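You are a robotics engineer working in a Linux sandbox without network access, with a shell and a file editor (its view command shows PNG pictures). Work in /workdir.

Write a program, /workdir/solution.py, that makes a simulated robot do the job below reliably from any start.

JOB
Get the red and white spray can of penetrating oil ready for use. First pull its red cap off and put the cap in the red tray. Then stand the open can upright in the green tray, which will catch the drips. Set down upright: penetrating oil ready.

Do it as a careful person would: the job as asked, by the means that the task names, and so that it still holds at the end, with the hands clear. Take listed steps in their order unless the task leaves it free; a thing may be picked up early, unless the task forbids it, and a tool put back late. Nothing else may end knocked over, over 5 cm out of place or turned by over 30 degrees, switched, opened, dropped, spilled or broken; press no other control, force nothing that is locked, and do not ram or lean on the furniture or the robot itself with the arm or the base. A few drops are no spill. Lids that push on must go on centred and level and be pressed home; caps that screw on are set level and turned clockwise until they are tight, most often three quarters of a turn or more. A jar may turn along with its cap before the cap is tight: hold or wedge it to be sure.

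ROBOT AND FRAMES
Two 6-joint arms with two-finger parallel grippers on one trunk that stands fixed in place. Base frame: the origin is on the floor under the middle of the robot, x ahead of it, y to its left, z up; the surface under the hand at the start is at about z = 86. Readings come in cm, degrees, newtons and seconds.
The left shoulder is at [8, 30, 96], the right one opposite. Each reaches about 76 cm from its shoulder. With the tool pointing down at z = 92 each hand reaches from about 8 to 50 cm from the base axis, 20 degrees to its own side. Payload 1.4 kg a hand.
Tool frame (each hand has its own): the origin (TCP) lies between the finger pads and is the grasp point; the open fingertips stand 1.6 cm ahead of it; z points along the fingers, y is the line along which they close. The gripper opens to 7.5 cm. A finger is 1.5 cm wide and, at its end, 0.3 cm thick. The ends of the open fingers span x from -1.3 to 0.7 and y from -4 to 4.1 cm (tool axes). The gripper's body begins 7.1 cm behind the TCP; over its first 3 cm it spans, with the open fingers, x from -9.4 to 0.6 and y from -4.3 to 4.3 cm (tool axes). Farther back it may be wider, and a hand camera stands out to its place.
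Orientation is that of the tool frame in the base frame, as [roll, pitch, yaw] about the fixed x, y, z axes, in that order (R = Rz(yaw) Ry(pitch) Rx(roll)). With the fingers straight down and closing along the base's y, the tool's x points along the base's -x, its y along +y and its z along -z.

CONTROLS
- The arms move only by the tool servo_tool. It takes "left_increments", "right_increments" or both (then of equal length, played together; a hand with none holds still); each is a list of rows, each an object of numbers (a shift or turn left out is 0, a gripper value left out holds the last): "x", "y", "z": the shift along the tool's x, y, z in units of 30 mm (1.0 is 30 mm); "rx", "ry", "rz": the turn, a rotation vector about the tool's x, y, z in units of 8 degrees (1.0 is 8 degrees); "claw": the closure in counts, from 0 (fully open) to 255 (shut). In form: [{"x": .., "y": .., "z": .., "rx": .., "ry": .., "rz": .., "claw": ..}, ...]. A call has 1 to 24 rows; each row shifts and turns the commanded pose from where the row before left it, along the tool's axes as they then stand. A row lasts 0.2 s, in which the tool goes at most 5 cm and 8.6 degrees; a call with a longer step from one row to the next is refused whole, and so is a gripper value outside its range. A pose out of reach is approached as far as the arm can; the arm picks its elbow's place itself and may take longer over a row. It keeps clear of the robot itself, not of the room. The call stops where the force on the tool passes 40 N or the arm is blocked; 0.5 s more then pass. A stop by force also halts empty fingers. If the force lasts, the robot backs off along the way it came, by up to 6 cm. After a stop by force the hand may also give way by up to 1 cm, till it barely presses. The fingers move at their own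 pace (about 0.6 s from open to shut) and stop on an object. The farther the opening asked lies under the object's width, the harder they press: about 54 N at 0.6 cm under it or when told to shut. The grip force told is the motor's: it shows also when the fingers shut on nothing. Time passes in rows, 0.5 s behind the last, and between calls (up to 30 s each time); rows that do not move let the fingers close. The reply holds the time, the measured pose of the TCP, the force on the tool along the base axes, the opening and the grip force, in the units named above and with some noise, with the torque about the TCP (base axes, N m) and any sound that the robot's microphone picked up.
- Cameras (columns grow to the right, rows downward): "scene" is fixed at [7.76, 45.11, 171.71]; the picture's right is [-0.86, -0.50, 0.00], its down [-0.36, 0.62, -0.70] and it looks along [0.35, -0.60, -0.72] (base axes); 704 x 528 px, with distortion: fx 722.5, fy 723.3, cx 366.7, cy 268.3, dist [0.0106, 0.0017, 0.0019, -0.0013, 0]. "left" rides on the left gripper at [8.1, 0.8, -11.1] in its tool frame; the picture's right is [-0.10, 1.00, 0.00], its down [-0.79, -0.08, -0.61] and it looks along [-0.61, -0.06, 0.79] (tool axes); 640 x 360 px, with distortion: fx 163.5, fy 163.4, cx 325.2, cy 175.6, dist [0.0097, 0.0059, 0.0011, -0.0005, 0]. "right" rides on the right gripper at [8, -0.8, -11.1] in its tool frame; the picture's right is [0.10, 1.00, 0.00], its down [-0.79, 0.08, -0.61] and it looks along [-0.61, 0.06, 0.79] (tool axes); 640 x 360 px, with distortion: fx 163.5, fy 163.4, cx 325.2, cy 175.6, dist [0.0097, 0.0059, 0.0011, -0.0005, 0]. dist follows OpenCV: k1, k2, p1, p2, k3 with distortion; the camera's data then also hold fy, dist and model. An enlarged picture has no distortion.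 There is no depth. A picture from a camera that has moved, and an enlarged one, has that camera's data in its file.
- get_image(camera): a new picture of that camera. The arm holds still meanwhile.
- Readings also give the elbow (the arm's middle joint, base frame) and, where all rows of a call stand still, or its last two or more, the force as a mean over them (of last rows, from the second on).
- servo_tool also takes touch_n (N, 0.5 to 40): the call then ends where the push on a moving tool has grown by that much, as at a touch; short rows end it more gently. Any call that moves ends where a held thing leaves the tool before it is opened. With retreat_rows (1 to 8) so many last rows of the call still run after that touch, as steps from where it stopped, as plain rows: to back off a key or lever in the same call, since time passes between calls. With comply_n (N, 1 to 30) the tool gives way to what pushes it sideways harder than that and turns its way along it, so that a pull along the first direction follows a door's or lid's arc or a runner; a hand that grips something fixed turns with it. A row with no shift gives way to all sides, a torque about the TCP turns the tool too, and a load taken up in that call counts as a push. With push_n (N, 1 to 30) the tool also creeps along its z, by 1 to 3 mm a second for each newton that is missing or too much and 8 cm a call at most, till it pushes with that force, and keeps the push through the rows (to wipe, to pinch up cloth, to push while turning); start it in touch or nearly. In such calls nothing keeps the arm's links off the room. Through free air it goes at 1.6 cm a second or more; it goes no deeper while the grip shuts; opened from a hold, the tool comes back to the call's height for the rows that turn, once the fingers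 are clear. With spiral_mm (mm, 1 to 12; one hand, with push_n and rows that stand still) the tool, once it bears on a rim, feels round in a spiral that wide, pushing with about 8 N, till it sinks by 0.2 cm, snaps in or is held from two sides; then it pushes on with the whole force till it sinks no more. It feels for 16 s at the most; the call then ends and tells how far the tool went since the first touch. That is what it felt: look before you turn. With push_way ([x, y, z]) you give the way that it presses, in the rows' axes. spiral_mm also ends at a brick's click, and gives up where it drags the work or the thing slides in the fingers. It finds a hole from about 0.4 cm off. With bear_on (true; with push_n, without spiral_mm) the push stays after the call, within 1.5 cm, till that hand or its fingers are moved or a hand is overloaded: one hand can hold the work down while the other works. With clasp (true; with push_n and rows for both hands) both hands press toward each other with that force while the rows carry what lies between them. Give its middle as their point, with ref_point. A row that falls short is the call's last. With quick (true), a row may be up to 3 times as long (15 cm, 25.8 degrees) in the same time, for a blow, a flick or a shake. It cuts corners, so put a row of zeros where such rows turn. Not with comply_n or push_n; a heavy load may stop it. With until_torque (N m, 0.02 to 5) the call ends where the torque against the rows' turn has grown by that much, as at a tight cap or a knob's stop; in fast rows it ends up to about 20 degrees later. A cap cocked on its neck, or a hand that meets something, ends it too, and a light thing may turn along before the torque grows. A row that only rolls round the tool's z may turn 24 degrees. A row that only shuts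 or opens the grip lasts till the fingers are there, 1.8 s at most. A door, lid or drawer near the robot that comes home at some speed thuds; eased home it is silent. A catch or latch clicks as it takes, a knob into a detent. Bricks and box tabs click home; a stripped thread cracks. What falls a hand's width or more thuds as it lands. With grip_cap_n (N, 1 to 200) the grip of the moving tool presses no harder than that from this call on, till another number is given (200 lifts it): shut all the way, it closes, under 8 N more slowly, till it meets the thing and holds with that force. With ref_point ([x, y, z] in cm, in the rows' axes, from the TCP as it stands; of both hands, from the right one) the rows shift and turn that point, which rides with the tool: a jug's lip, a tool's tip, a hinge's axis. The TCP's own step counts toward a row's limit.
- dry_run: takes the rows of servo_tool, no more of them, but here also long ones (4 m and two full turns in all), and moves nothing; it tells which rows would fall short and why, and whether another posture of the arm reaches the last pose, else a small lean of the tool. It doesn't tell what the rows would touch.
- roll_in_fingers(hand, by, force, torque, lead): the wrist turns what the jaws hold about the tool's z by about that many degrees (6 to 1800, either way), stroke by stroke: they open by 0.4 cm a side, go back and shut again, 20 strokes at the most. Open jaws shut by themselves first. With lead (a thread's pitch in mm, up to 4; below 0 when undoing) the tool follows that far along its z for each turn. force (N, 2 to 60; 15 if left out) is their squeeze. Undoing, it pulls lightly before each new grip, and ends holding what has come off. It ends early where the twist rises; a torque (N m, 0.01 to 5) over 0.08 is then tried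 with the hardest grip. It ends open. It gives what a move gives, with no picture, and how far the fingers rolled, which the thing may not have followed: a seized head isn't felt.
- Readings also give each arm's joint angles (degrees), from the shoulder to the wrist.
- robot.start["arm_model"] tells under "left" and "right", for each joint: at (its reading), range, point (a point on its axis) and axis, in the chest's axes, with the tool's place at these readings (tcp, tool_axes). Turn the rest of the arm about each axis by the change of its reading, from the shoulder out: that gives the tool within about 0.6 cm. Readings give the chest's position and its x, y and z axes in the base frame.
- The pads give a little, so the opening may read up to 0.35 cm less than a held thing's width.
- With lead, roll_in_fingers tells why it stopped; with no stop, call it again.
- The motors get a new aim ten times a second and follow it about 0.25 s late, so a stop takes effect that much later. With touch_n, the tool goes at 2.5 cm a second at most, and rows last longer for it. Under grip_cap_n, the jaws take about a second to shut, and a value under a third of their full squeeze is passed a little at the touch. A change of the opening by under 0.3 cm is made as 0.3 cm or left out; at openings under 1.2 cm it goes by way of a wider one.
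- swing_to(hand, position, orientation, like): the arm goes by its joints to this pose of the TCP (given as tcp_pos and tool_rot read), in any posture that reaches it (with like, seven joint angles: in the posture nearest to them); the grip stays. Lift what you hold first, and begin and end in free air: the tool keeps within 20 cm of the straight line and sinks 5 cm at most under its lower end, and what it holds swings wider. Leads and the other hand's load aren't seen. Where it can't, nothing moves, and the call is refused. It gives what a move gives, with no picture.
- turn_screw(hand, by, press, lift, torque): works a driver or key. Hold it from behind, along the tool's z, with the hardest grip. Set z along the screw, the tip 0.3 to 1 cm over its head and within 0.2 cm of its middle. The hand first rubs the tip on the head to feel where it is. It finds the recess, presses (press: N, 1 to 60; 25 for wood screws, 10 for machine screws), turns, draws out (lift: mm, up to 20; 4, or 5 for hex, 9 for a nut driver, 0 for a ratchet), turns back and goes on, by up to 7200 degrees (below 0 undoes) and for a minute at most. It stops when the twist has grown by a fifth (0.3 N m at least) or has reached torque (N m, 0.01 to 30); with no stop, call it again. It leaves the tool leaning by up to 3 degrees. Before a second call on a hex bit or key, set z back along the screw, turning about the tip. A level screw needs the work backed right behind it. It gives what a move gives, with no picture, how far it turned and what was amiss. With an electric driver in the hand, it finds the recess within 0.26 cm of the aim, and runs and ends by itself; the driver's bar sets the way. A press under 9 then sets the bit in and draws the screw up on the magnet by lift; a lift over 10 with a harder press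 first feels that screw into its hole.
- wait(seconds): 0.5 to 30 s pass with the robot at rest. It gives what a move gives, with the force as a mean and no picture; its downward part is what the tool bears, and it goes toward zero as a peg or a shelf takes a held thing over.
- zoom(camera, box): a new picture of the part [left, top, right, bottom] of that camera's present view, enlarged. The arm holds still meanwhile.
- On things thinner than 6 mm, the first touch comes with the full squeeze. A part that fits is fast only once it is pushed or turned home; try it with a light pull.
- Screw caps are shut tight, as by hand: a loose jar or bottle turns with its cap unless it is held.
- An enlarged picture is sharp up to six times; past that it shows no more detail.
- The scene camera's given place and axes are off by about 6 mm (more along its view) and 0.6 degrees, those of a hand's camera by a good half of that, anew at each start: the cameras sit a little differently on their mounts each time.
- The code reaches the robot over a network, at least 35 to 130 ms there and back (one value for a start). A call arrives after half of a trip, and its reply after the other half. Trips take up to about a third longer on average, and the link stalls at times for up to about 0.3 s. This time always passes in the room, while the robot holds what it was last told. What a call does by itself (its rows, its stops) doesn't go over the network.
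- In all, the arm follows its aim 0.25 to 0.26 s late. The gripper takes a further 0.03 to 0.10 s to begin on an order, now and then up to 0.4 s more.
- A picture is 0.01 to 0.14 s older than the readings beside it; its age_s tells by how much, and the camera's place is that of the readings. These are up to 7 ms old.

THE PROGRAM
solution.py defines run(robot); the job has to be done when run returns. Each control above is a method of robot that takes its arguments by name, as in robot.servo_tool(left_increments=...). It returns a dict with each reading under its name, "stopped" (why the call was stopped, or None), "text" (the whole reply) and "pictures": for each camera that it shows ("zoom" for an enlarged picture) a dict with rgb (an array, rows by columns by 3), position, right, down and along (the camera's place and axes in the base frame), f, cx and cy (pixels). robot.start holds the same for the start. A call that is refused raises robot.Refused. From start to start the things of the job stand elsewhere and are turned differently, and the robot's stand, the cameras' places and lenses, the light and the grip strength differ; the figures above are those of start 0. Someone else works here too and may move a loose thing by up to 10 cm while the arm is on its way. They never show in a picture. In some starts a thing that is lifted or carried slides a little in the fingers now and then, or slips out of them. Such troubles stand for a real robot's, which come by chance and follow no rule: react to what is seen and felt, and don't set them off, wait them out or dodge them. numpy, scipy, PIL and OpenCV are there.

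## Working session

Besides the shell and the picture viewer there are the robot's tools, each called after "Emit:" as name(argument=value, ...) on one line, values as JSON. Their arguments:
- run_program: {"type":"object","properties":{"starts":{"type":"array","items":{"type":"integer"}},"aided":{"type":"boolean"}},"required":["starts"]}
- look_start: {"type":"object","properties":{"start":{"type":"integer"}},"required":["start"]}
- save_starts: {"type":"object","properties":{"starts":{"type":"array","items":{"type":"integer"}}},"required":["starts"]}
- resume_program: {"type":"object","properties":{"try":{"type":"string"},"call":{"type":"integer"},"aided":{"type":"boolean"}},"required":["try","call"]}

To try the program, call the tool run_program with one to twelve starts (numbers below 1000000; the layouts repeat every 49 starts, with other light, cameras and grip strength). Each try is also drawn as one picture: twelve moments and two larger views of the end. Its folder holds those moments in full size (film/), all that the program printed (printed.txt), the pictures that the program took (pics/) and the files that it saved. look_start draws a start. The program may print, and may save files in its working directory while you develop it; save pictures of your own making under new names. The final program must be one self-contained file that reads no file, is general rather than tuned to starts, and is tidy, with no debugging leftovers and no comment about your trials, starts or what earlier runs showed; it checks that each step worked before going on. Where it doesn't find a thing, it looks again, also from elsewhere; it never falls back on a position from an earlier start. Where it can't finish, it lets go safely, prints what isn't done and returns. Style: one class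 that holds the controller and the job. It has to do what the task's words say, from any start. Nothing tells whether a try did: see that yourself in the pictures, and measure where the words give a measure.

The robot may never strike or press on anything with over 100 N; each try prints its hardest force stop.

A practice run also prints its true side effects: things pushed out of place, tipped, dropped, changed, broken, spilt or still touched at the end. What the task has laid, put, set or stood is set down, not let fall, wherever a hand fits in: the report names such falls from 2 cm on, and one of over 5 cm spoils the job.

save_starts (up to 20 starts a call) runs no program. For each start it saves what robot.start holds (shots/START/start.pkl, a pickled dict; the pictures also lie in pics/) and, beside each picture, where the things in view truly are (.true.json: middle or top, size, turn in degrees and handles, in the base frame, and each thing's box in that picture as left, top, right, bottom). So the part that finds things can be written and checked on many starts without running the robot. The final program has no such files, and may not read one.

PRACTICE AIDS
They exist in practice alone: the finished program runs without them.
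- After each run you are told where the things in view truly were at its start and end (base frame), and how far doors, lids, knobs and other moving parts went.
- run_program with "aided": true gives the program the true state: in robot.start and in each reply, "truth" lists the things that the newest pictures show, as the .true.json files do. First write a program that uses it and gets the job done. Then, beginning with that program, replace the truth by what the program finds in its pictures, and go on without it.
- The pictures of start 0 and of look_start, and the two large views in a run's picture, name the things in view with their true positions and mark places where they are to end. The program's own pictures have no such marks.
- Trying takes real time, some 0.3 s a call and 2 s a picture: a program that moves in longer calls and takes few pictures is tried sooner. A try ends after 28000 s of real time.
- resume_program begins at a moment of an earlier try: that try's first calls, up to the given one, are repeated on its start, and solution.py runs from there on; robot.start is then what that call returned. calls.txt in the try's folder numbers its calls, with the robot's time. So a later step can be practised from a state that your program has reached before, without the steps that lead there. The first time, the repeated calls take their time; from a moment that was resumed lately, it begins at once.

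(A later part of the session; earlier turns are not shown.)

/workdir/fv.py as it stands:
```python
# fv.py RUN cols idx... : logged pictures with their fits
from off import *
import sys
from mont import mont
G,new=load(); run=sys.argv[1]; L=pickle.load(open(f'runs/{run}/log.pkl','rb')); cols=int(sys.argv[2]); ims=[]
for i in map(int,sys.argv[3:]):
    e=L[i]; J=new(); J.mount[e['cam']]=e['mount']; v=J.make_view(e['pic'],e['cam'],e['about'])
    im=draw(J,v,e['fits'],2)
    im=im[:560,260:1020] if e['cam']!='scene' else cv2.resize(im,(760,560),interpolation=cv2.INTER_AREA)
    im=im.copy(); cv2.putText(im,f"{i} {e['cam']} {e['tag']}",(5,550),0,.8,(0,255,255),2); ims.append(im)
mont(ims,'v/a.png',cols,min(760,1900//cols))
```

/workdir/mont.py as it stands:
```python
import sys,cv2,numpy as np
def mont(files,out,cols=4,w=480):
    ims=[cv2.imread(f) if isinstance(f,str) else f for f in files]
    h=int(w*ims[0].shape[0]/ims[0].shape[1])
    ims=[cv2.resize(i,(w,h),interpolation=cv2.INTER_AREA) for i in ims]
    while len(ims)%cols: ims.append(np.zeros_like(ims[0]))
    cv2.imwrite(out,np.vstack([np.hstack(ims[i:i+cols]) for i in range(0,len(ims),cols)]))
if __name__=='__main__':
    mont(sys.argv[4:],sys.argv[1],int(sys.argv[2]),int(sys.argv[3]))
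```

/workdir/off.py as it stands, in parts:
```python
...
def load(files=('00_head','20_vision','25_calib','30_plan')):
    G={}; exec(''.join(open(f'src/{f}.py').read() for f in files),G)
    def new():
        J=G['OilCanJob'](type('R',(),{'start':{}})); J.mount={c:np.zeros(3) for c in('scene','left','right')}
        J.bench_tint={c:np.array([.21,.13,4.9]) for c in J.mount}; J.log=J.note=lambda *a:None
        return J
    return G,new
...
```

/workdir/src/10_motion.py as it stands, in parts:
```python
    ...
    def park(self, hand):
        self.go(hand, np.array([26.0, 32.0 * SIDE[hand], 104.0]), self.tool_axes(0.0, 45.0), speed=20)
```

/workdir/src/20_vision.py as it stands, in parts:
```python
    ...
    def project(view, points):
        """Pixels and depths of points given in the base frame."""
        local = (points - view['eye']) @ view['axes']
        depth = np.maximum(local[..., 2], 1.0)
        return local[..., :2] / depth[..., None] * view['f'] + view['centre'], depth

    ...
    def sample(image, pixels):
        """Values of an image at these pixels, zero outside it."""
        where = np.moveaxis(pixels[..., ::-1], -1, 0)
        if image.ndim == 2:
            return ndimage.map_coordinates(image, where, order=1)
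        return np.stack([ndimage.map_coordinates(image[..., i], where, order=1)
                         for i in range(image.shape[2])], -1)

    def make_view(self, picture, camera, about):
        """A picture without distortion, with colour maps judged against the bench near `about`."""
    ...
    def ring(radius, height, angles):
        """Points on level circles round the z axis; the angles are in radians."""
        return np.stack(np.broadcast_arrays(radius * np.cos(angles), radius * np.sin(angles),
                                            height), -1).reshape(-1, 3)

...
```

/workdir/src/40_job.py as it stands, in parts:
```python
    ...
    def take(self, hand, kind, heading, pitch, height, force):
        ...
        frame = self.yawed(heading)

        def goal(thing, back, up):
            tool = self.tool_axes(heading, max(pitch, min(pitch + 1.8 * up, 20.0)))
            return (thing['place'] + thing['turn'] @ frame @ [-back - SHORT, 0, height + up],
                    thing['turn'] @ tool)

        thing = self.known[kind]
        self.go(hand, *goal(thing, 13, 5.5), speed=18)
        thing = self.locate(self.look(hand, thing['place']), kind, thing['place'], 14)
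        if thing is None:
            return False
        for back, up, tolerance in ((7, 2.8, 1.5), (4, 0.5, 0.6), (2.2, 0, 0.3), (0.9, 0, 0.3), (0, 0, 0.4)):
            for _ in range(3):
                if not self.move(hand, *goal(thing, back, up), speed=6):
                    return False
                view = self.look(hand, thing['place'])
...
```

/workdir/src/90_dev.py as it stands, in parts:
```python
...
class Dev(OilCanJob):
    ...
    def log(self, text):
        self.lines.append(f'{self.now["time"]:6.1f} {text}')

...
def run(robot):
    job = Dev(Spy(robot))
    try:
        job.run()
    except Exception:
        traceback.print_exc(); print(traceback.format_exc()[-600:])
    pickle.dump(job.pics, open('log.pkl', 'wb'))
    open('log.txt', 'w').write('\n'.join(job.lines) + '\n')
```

```bash
cd /workdir; sed -i 's/, speed=18)/)/; s/, speed=20)/)/' src/*.py && sed -i 's/traceback.print_exc(); print(traceback.format_exc()\[-600:\])/job.log(traceback.format_exc()); print("CRASH", traceback.format_exc()[-200:])/' src/90_dev.py; tail -n +9 runs/009_start3/log.txt | cut -c1-330; echo; tail -n +9 runs/009_start0/log.txt | cut -c1-250
```

```text
  15.6   #2 scene can [49.8   3.82 86.  ] up [0. 0.] seen 0.91 score 0.99 err [-0.    0.62  0.  ]
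  15.6   #2 scene red [57.16 20.5  86.  ] up [-0.  0.] seen 1.00 score 1.0 err [-0.04  0.8  -0.  ]
  15.6   #2 scene green [ 53.32 -14.28  86.  ] up [-0.  0.] seen 0.99 score 0.98 err [ 0.02  0.62 -0.  ]
  15.6 plan 15.0 9.6 pick 60.0 {'score': np.float64(0.5867390130886764), 'spot': array([49.8 ,  3.82, 86.  ]), 'stay': np.True_, 'right': np.float64(101.0), 'left': np.float64(-79.0), 'left pitch': 35}
  19.5 c10 r [ 42.74  -8.05 101.17] h59 p21 r0 e[-0.31 -0.18  0.07] F[-4. -1. -1.] gap 7.5 g0  
  19.5   #3 right can [49.57  3.12 84.27] up [3.6 1.4] seen 0.75 score 0.99 err [-0.23 -0.08 -1.73]
  21.8 c12 r [46.47 -2.95 97.21] h61 p23 r2 e[-0.14  0.12  0.17] F[-3. -2.  0.] gap 7.5 g0  
  21.8   #4 right can [49.78  2.94 84.6 ] up [3.5 1.8] seen 0.88 score None err [-0.02 -0.26 -1.4 ]
  21.8 stage 7 error [-0.02 -0.39  0.19]
  23.5 c14 r [48.41 -0.62 95.04] h60 p19 r2 e[0.26 0.02 0.11] F[-3. -1.  1.] gap 7.5 g0  
  23.5   #5 right can [49.97  2.95 84.76] up [3.3 1.9] seen 0.74 score None err [ 0.17 -0.25 -1.24]
  23.5 stage 4 error [-0.04  0.09  0.05]
  24.8 c16 r [48.98  0.97 94.39] h60 p19 r2 e[-0.2   0.04 -0.1 ] F[-3. -3.  0.] gap 7.5 g0  
  24.8   #6 right can [50.04  2.95 84.83] up [3.2 1.8] seen 0.57 score None err [ 0.24 -0.25 -1.17]
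  24.8 stage 2.2 error [ 0.08 -0.24  0.17]
  26.0 c18 r [50.07  2.11 94.8 ] h60 p17 r2 e[0.2  0.07 0.31] F[-3. -3.  0.] gap 7.5 g0  
  26.0   #7 right can [50.07  3.01 84.89] up [2.6 2.2] seen 0.36 score None err [ 0.27 -0.19 -1.11]
  26.0 stage 0.9 error [-0.09  0.26 -0.25]
  27.2 c20 r [50.31  2.97 94.6 ] h60 p18 r1 e[0.06 0.03 0.09] F[-4. -3.  1.] gap 7.5 g0  
  27.2   #8 right can [50.15  3.04 84.78] up [2.6 2.3] seen 0.23 score None err [ 0.35 -0.16 -1.22]
  27.2 stage 0 error [ 0.02 -0.02 -0.21]
  29.3 c22 r [50.36  2.97 94.63] h60 p18 r1 F[-5. -4. -0.] gap 6.51 g59  
  30.9 c23 r [49.44  2.4  95.21] h59 p24 r5 e[-0.92 -0.57 -4.12] F[-1. -0. -6.] gap 6.51 g59  
  32.4 c24 r [ 50.38   3.04 100.  ] h60 p17 r1 e[0.02 0.07 0.67] F[-1.  0. -1.] gap 6.32 g59  
  35.0 c25 r [ 50.72   3.33 101.21] h100 p19 r-1 e[0.37 0.22 1.88] F[-6. -1. -3.] gap 6.32 g59  
  36.1 c26 r [ 50.52   3.38 100.58] h102 p16 r-0 e[0.17 0.27 1.25] F[-9. -0. -2.] gap 6.32 g58  
  37.9 c27 r [ 50.56   3.08 100.34] h102 p14 r-2 e[ 0.21 -0.03  3.91] F[-6. -2.  5.] gap 6.3 g58  
  39.9 c28 r [ 50.33   3.45 100.17] h102 p13 r-2 e[-0.02  0.34  5.04] F[ 2. -2. 17.] gap 6.3 g58  
  41.0 c29 r [ 50.3    3.5  100.16] h103 p12 r-2 e[-0.03  0.05  0.49] F[-2. -2. 17.] gap 6.3 g58  
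  41.0 set down error [0.36 1.49 5.58]

  15.9   #2 scene can [ 47.98 -12.39  86.  ] up [0. 0.] seen 0.97 score 0.96 err [-0.42 -1.09 -0.  ]
  15.9   #2 scene red [45.53  8.65 86.  ] up [ 0. -0.] seen 0.85 score 0.95 err [-0.47 -0.95 -0.  ]
  15.9   #2 scene green [ 49.68 -28.09  86.  ] up [ 0. -0.] seen 0.71 score 0.93 err [-0.22 -1.39 -0.  ]
  15.9 plan 9.0 8.3 pick 50.0 {'score': np.float64(0.5082016107549066), 'spot': array([45. , -3.5, 86. ]), 'stay': np.False_, 'right': np.float64(85.0), 'left': np.float64(-95.0), 'left pitch': 27}
  19.8 c10 r [ 38.65 -22.99  99.67] h50 p20 r1 e[-0.65 -0.26 -0.13] F[-3.  1. -1.] gap 7.5 g0  
  19.8   #3 right can [ 48.5  -10.96  87.65] up [-2.3 -0.5] seen 0.82 score 1.0 err [0.1  0.34 1.65]
  22.2 c12 r [ 43.26 -16.89  99.09] h50 p12 r-2 e[ 0.02 -0.08  0.6 ] F[-1. -1.  1.] gap 7.5 g0  
  22.2   #4 right can [ 48.25 -10.95  87.61] up [-2.3 -0.5] seen 0.77 score None err [-0.15  0.35  1.61]
  22.2 stage 7 error [-0.1   0.28 -0.64]
  23.9 c14 r [ 45.22 -14.28  96.7 ] h50 p8 r-2 e[0.21 0.19 0.45] F[ 0. -1.  2.] gap 7.5 g0  
  23.9   #5 right can [ 48.01 -10.99  87.53] up [-2.5 -0.7] seen 0.63 score None err [-0.39  0.31  1.53]
  23.9 stage 4 error [-0.51  0.21 -0.55]
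  25.2 c16 r [ 45.58 -13.28  95.08] h50 p8 r-1 e[-0.33 -0.13 -0.64] F[-4. -2.  2.] gap 7.5 g0  
  25.2   #6 right can [ 47.97 -11.    87.51] up [-2.8 -0.6] seen 0.41 score None err [-0.43  0.3   1.51]
  25.2 stage 2.2 error [ 0.25 -0.1   0.61]
  26.6 c18 r [ 46.73 -12.11  95.66] h50 p7 r-2 e[ 0.08  0.05 -0.08] F[-3. -1.  3.] gap 7.5 g0  
  26.6   #7 right can [ 47.99 -11.06  87.5 ] up [-2.8 -0.8] seen 0.34 score None err [-0.41  0.24  1.5 ]
  26.6 stage 0.9 error [-0.13 -0.05  0.07]
  27.9 c20 r [ 47.35 -11.55  96.23] h50 p6 r-2 e[0.09 0.   0.46] F[-3. -2.  1.] gap 7.5 g0  
  27.9   #8 right can [ 48.   -11.    87.46] up [-2.9 -0.8] seen 0.32 score None err [-0.4   0.3   1.46]
  27.9 stage 0 error [-0.02  0.1  -0.51]
  29.3 c22 r [ 47.39 -11.54  95.61] h50 p6 r-2 e[ 0.13 -0.04 -0.11] F[-1. -1.  2.] gap 7.5 g0  
  29.3   #9 right can [ 47.99 -11.    87.48] up [-2.9 -0.9] seen 0.27 score None err [-0.41  0.3   1.48]
  29.3 stage 0 error [-0.07  0.13  0.14]
  31.4 c24 r [ 47.38 -11.49  95.62] h50 p6 r-2 F[-2. -2. -1.] gap 6.55 g54  
  32.7 c25 r [ 47.19 -11.53  95.85] h50 p8 r-1 e[-0.19 -0.04 -1.27] F[ 1.  0. -3.] gap 6.55 g54  
  33.9 c26 r [ 47.15 -11.53  95.95] h50 p9 r-0 e[-0.23 -0.04 -1.17] F[ 1.  0. -5.] gap 6.55 g54  
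  35.1 c27 r [ 47.16 -11.55  96.38] h50 p8 r-0 e[-0.22 -0.06 -0.74] F[ 1. -1. -6.] gap 6.55 g54  
  37.5 c28 r [44.84 -3.15 98.57] h84 p6 r-4 e[ 0.07 -0.25  1.45] F[-4. -1. -3.] gap 6.55 g54  
  38.7 c29 r [44.73 -2.83 97.18] h85 p7 r-1 e[-0.04  0.07 -0.24] F[-4. -2. -3.] gap 6.55 g54  
  39.9 c30 r [45.21 -2.62 96.92] h85 p6 r-3 e[0.44 0.28 0.8 ] F[ 0. -1. -0.] gap 6.55 g54  
  41.1 c31 r [45.2  -2.61 96.27] h85 p6 r-2 e[-0.01  0.01 -0.15] F[ 0. -0. -2.] gap 6.55 g54  
  42.3 c32 r [45.19 -2.68 95.75] h85 p6 r-2 e[-0.01 -0.07 -0.02] F[ 1.  0. -1.] gap 6.55 g54  
  43.5 c33 r [45.28 -2.63 95.57] h85 p6 r-3 e[0.09 0.05 0.32] F[-1. -1. -0.] gap 6.55 g54  
  44.8 c34 r [45.42 -2.71 95.54] h85 p6 r-3 e[ 0.14 -0.08  0.47] F[-4. -2.  4.] gap 6.55 g55  
  44.8 set down error [ 0.81  0.27 -0.06]
  46.6 c35 r [45.47 -2.69 95.58] h85 p5 r-2 e[0.05 0.02 0.04] F[-4. -3.  6.] gap 6.55 g54 8 
  48.4 c36 r [45.42 -2.69 95.58] h85 p5 r-2 e[0.   0.02 0.  ] F[-5. -3.  8.] gap 6.55 g54 8 
  52.8 c37 l [ 45.96  12.3  108.47] h-92 p28 r-1 e[-1.11  0.75 -0.35] F[-7. -0. -3.] gap 7.5 g0  ['left hand out of reach, approached as far as the arm can: row 19 (row 19: joint 4 at its end (1 is at the shoulder); short by 0.4 cm and 1.0 degrees)']
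  52.8   #10 left can [46.73 -2.4  85.7 ] up [-1.5 -2.6] seen 0.78 score 0.87 err [ 0.43 -0.1  -0.6 ] tilt 2
  55.4 c39 l [ 46.98   4.01 105.2 ] h-95 p29 r2 e[ 0.1  -0.21  0.47] F[5. 0. 3.] gap 7.5 g0  
  55.4   #11 left can [47.06 -2.48 85.97] up [-1.7 -2.6] seen 0.73 score None err [ 0.76 -0.18 -0.33] tilt 2
  55.4 stage 7 error [-0.15  0.14 -0.2 ]
  57.1 c41 l [ 47.06   1.29 102.35] h-95 p30 r1 e[ 0.11  0.03 -0.21] F[-5.  2. -2.] gap 7.5 g0  
  57.1   #12 left can [47.04 -2.57 86.08] up [-1.7 -2.5] seen 0.71 score None err [ 0.74 -0.27 -0.22] tilt 2
  57.1 stage 4 error [ 0.11 -0.12  0.32]
  58.5 c43 l [ 46.76  -0.62 102.55] h-95 p29 r2 e[-0.03 -0.04  0.47] F[1. 0. 2.] gap 7.5 g0  
  58.5   #13 left can [47.12 -2.59 86.13] up [-1.7 -2.7] seen 0.65 score None err [ 0.82 -0.29 -0.17] tilt 2
  58.5 stage 2.2 error [ 0.01  0.12 -0.41]
  59.8 c45 l [ 46.7   -2.08 101.83] h-95 p30 r2 e[-0.06 -0.14 -0.25] F[2. 0. 2.] gap 7.5 g0  
  59.8   #14 left can [47.14 -2.59 86.17] up [-1.9 -2.8] seen 0.70 score None err [ 0.84 -0.29 -0.13] tilt 2
  59.8 stage 0.9 error [-0.1   0.02  0.29]
  61.1 c47 l [ 46.42  -2.76 101.75] h-95 p30 r1 e[-0.23  0.12 -0.32] F[-4.  2. -2.] gap 7.5 g0  
  61.1   #15 left can [47.19 -2.54 86.23] up [-1.9 -2.8] seen 0.67 score None err [ 0.89 -0.24 -0.07] tilt 2
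  61.1 stage 0 error [0.03 0.29 0.38]
  63.5 c49 l [ 46.64  -2.81 101.77] h-95 p30 r2 F[0. 1. 0.] gap 6.49 g32  
  65.3 c50 r [45.37 -2.66 95.55] h85 p5 r-3 e[-0.05  0.05 -0.07] F[-5. -3. 14.] gap 6.55 g54 14 
  67.1 c51 r [45.39 -2.65 95.52] h85 p5 r-3 e[-0.03  0.06 -0.03] F[-4. -3. 12.] gap 6.55 g54 14 
  68.7 c52 l [ 46.52  -2.69 103.11] h-95 p30 r1 e[-0.07  0.2  -0.26] F[-5.  2. -3.] gap 6.49 g32  ['heard: pop']
  68.7 right at [ 0.01  0.05 -0.01] F [-4.8, -4.3, 13.4]
  70.5 c53 l [ 46.65  -3.18 107.04] h-95 p30 r2 e[ 0.18 -0.13  0.28] F[-7.  3. -3.] gap 6.49 g32  
  72.8 c54 r [45.4  -2.56 95.51] h85 p6 r-3 F[-2. -1.  5.] gap 6.55 g54 1 
  72.8   #16 right open can [45.85 -1.65 87.36] up [-3.3 -2.9] seen 0.52 score None err [-0.45  0.55  1.26] tilt 2
  72.8   #17 left cap [ 46.61  -3.62 104.47] up [-2.1 -2.3] seen 0.93 score None err [ 0.41 -0.62 -0.13] tilt 2
  72.8   #18 scene red [45.5   8.63 86.  ] up [ 0. -0.] seen 0.61 score 0.92 err [-0.5  -0.97 -0.  ]
  72.8   #18 scene green [ 50.21 -26.47  86.  ] up [-0.  0.] seen 0.19 score 0.22 err [0.31 0.23 0.  ]
  72.8 put left 0.99 at -90.0
  74.9 c58 l [ 47.5    5.48 106.07] h-95 p31 r0 e[ 0.06 -0.29 -0.98] F[ 8. -2.  3.] gap 6.49 g31  
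  76.5 c59 l [45.64  8.65 95.66] h-91 p34 r2 e[ 0.14 -0.19  0.05] F[ 5. -0.  0.] gap 6.49 g32  
  76.5   #19 left red [46.52  7.83 85.77] up [-1.5 -1. ] seen 0.42 score 0.87 err [ 0.52 -1.77 -0.23]
  78.2 c61 l [46.6   8.34 93.94] h-90 p33 r2 e[0.07 0.21 1.07] F[-0.  0.  1.] gap 6.49 g32  
  78.2   #20 left red [46.53  8.27 85.67] up [-2.2 -1.1] seen 0.47 score None err [ 0.53 -1.33 -0.33]
  80.0 c63 l [46.5   8.47 90.35] h-90 p33 r1 e[-0.04 -0.09 -0.12] F[-2. -0.  1.] gap 6.49 g32  
  81.2 c64 l [46.47  8.54 89.3 ] h-90 p33 r1 e[-0.07 -0.02  0.13] F[-0. -1.  2.] gap 6.49 g32  
  82.4 c65 l [46.62  8.51 88.89] h-90 p33 r1 e[ 0.15 -0.03  0.09] F[-1. -0.  2.] gap 6.49 g32  
  83.6 c66 l [46.74  8.4  88.84] h-90 p32 r2 e[ 0.12 -0.11  0.45] F[-1. -0.  2.] gap 6.49 g31  
  83.6 set down error [ 0.22 -0.2   0.17]
  85.0 c67 l [46.57  8.48 88.41] h-90 p32 r1 F[-0. -1.  2.] gap 7.49 g0  
  87.2 c68 l [46.25 13.58 93.19] h-90 p33 r-0 e[-0.34  0.1  -1.22] F[-0. -0. -2.] gap 7.49 g0  
  92.0 c70 l [ 26.1   32.15 103.73] h-0 p44 r-1 e[ 0.1   0.15 -0.27] F[-0. -2. -2.] gap 7.49 g0  
  92.0   #22 scene red [45.6   8.44 86.  ] up [ 0. -0.] seen 0.84 score 0.95 err [-0.5  -0.96 -0.  ]
  92.0   #22 scene green [ 50.03 -27.07  86.  ] up [-0.  0.] seen 0.21 score 0.22 err [ 0.13 -0.37  0.  ]
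  92.0 put right 0.91 at 40.0
  93.8 c72 r [45.28 -2.67 97.07] h84 p8 r-0 e[-0.38 -0.17 -3.13] F[ 0. -1. -6.] gap 6.55 g54  
  95.2 c73 r [45.66 -2.56 99.94] h84 p7 r-2 e[ 0.   -0.06 -0.26] F[ 0.  1. -8.] gap 6.55 g54  
  99.0 c74 r [ 45.57 -31.1   99.94] h41 p15 r0 e[ 0.41  0.47 -0.25] F[ 2. -1. -5.] gap 6.55 g54  
  99.0   #23 right green [ 51.83 -27.85  86.43] up [0.4 0. ] seen 0.13 score 0.54 err [ 1.93 -1.15  0.43]
  99.0   #23 right green [ 50.12 -26.85  87.43] up [-2.1 -1.5] seen 0.28 score None err [ 0.22 -0.15  1.43]
 100.9 c76 r [ 47.82 -28.37 100.12] h40 p18 r-2 e[-0.46 -0.29  0.26] F[-4.  1. -5.] gap 6.55 g54  
 100.9   #24 right green [ 50.12 -26.89  87.33] up [-2.2 -1.3] seen 0.19 score None err [ 0.22 -0.19  1.33]
 102.4 c78 r [ 49.91 -27.39 100.24] h40 p7 r-2 e[ 0.53 -0.19  0.48] F[-0. -0. -1.] gap 6.55 g54  
 102.4   #25 right green [ 50.12 -26.89  87.33] up [-2.2 -1.3] seen 0.00 score None err [ 0.22 -0.19  1.33]
 104.1 c81 r [ 49.57 -27.12  97.54] h40 p6 r-1 e[ 0.19  0.08 -0.12] F[ 0. -1. -2.] gap 6.55 g53  
 105.3 c82 r [ 49.32 -27.11  96.31] h40 p6 r-1 e[-0.06  0.09 -0.05] F[-0. -0.  0.] gap 6.55 g54  
 106.5 c83 r [ 49.44 -27.08  95.97] h40 p6 r-1 e[0.12 0.03 0.16] F[ 0. -0.  0.] gap 6.55 g54  
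 107.8 c84 r [ 49.6  -27.08  95.94] h40 p6 r-2 e[0.16 0.   0.47] F[-1. -1.  2.] gap 6.55 g54  
 107.8 set down error [0.36 0.14 0.09]
 109.2 c85 r [ 49.91 -27.16  96.71] h40 p4 r-4 F[-0. -0.  0.] gap 7.5 g0  
 111.2 c86 r [ 47.14 -29.68  98.39] h40 p4 r-5 e[0.29 0.05 0.18] F[ 4. -1. -1.] gap 7.5 g0  
 112.8 c87 r [ 41.53 -34.1  101.98] h40 p22 r1 e[-0.25  0.08 -0.41] F[ 0. -1. -2.] gap 7.5 g0  
 115.8 c89 r [ 25.91 -32.27 104.05] h0 p45 r-1 e[-0.09 -0.27  0.05] F[ 0. -1. -2.] gap 7.5 g0  
```

```bash
cd /workdir && python fv.py 009_start0 3 9 19 22 23 24 28 && cp v/a.png v/b.png; ls runs/009_start3/film; cat runs/009_start3/calls.txt | tail -9 | cut -c1-250
```

```text
00_0s.png
01_6s.png
02_6s.png
03_13s.png
04_16s.png
05_22s.png
06_22s.png
07_27s.png
08_32s.png
09_38s.png
10_38s.png
11_41s.png
21 27.3 s get_image
22 29.3 s servo_tool
23 30.9 s servo_tool
24 32.4 s servo_tool
25 35.0 s servo_tool
26 36.1 s servo_tool
27 37.9 s servo_tool
28 39.9 s servo_tool
29 41.0 s servo_tool
```

View /workdir/v/b.png

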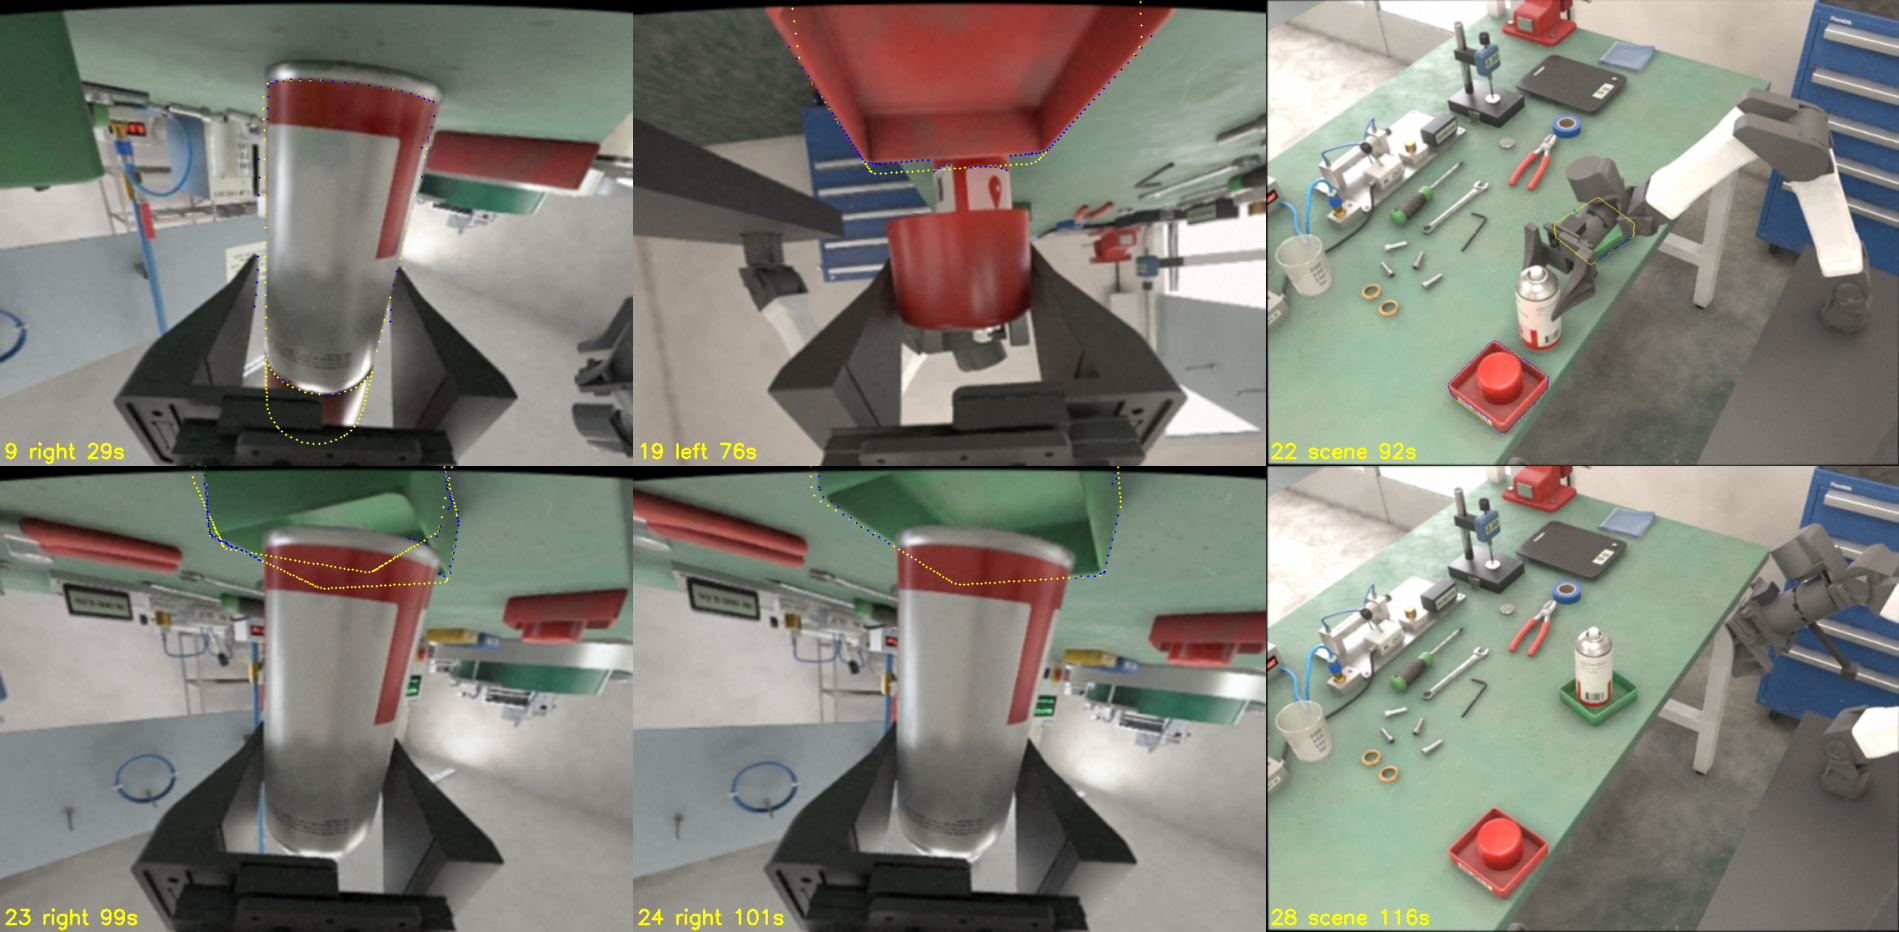

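View /workdir/runs/009_start3/film.png

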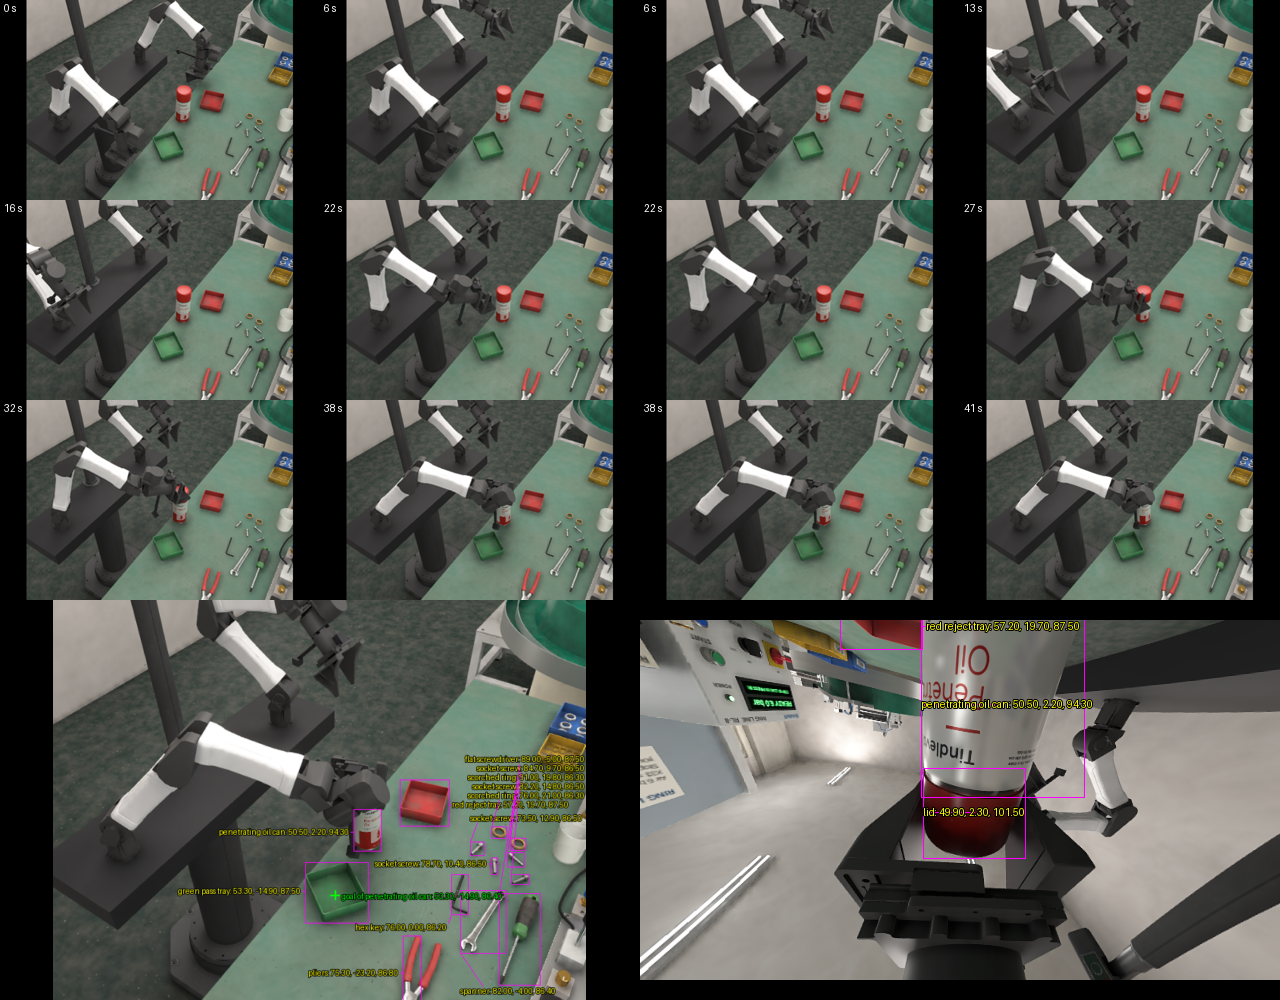

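```bash
cd /workdir && cat > t_unwrap.py <<'E'
from off import *
from mont import mont
G,new=load(); ims=[]
for run,idx in(('009_start0',(3,4,5,10,11)),('009_start3',(3,4,5)),('008_start10',(4,9))):
    L=pickle.load(open(f'runs/{run}/log.pkl','rb'))
    for i in idx:
        e=L[i]; J=new(); J.mount[e['cam']]=e['mount']; v=J.make_view(e['pic'],e['cam'],e['about']); f=e['fits'][0][1]
        d=(v['eye']-f['place'])@f['turn']; a=np.arctan2(d[1],d[0]); H=np.arange(19,-1,-.025); A=a+np.radians(np.arange(-90,90,1.))
        P=f['place']+J.ring(3.25,H[:,None],A).reshape(len(H),len(A),3)@f['turn'].T
        uv=J.project(v,P)[0]; im=J.sample(v['rgb'],uv)[...,::-1].astype('u1').copy(); r=np.median(J.sample(v['red'],uv)[:,40:140],1)>.5
        print(run,i,H[1:][r[1:]!=r[:-1]])
        for h in range(19): cv2.putText(im,f'-{h}',(0,int((19-h)*40)+4),0,.4,(0,255,255),1)
        ims.append(im)
mont(ims,'v/a.png',10,180)
E
python t_unwrap.py
```

```text
009_start0 3 [17.28 13.    1.5   0.33]
009_start0 4 [17.18 13.    1.5   0.33]
009_start0 5 [16.98 13.    1.5   0.35]
009_start0 10 [18.15 12.95]
009_start0 11 [17.65 12.98]
009_start3 3 [17.33 13.    2.15  0.8 ]
009_start3 4 [17.2  13.    2.13  0.33]
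009_start3 5 [17.13 13.    2.1   0.33]
008_start10 4 [17.25 12.98  1.48  0.33]
008_start10 9 [18.4  12.95  2.1   0.35]
```

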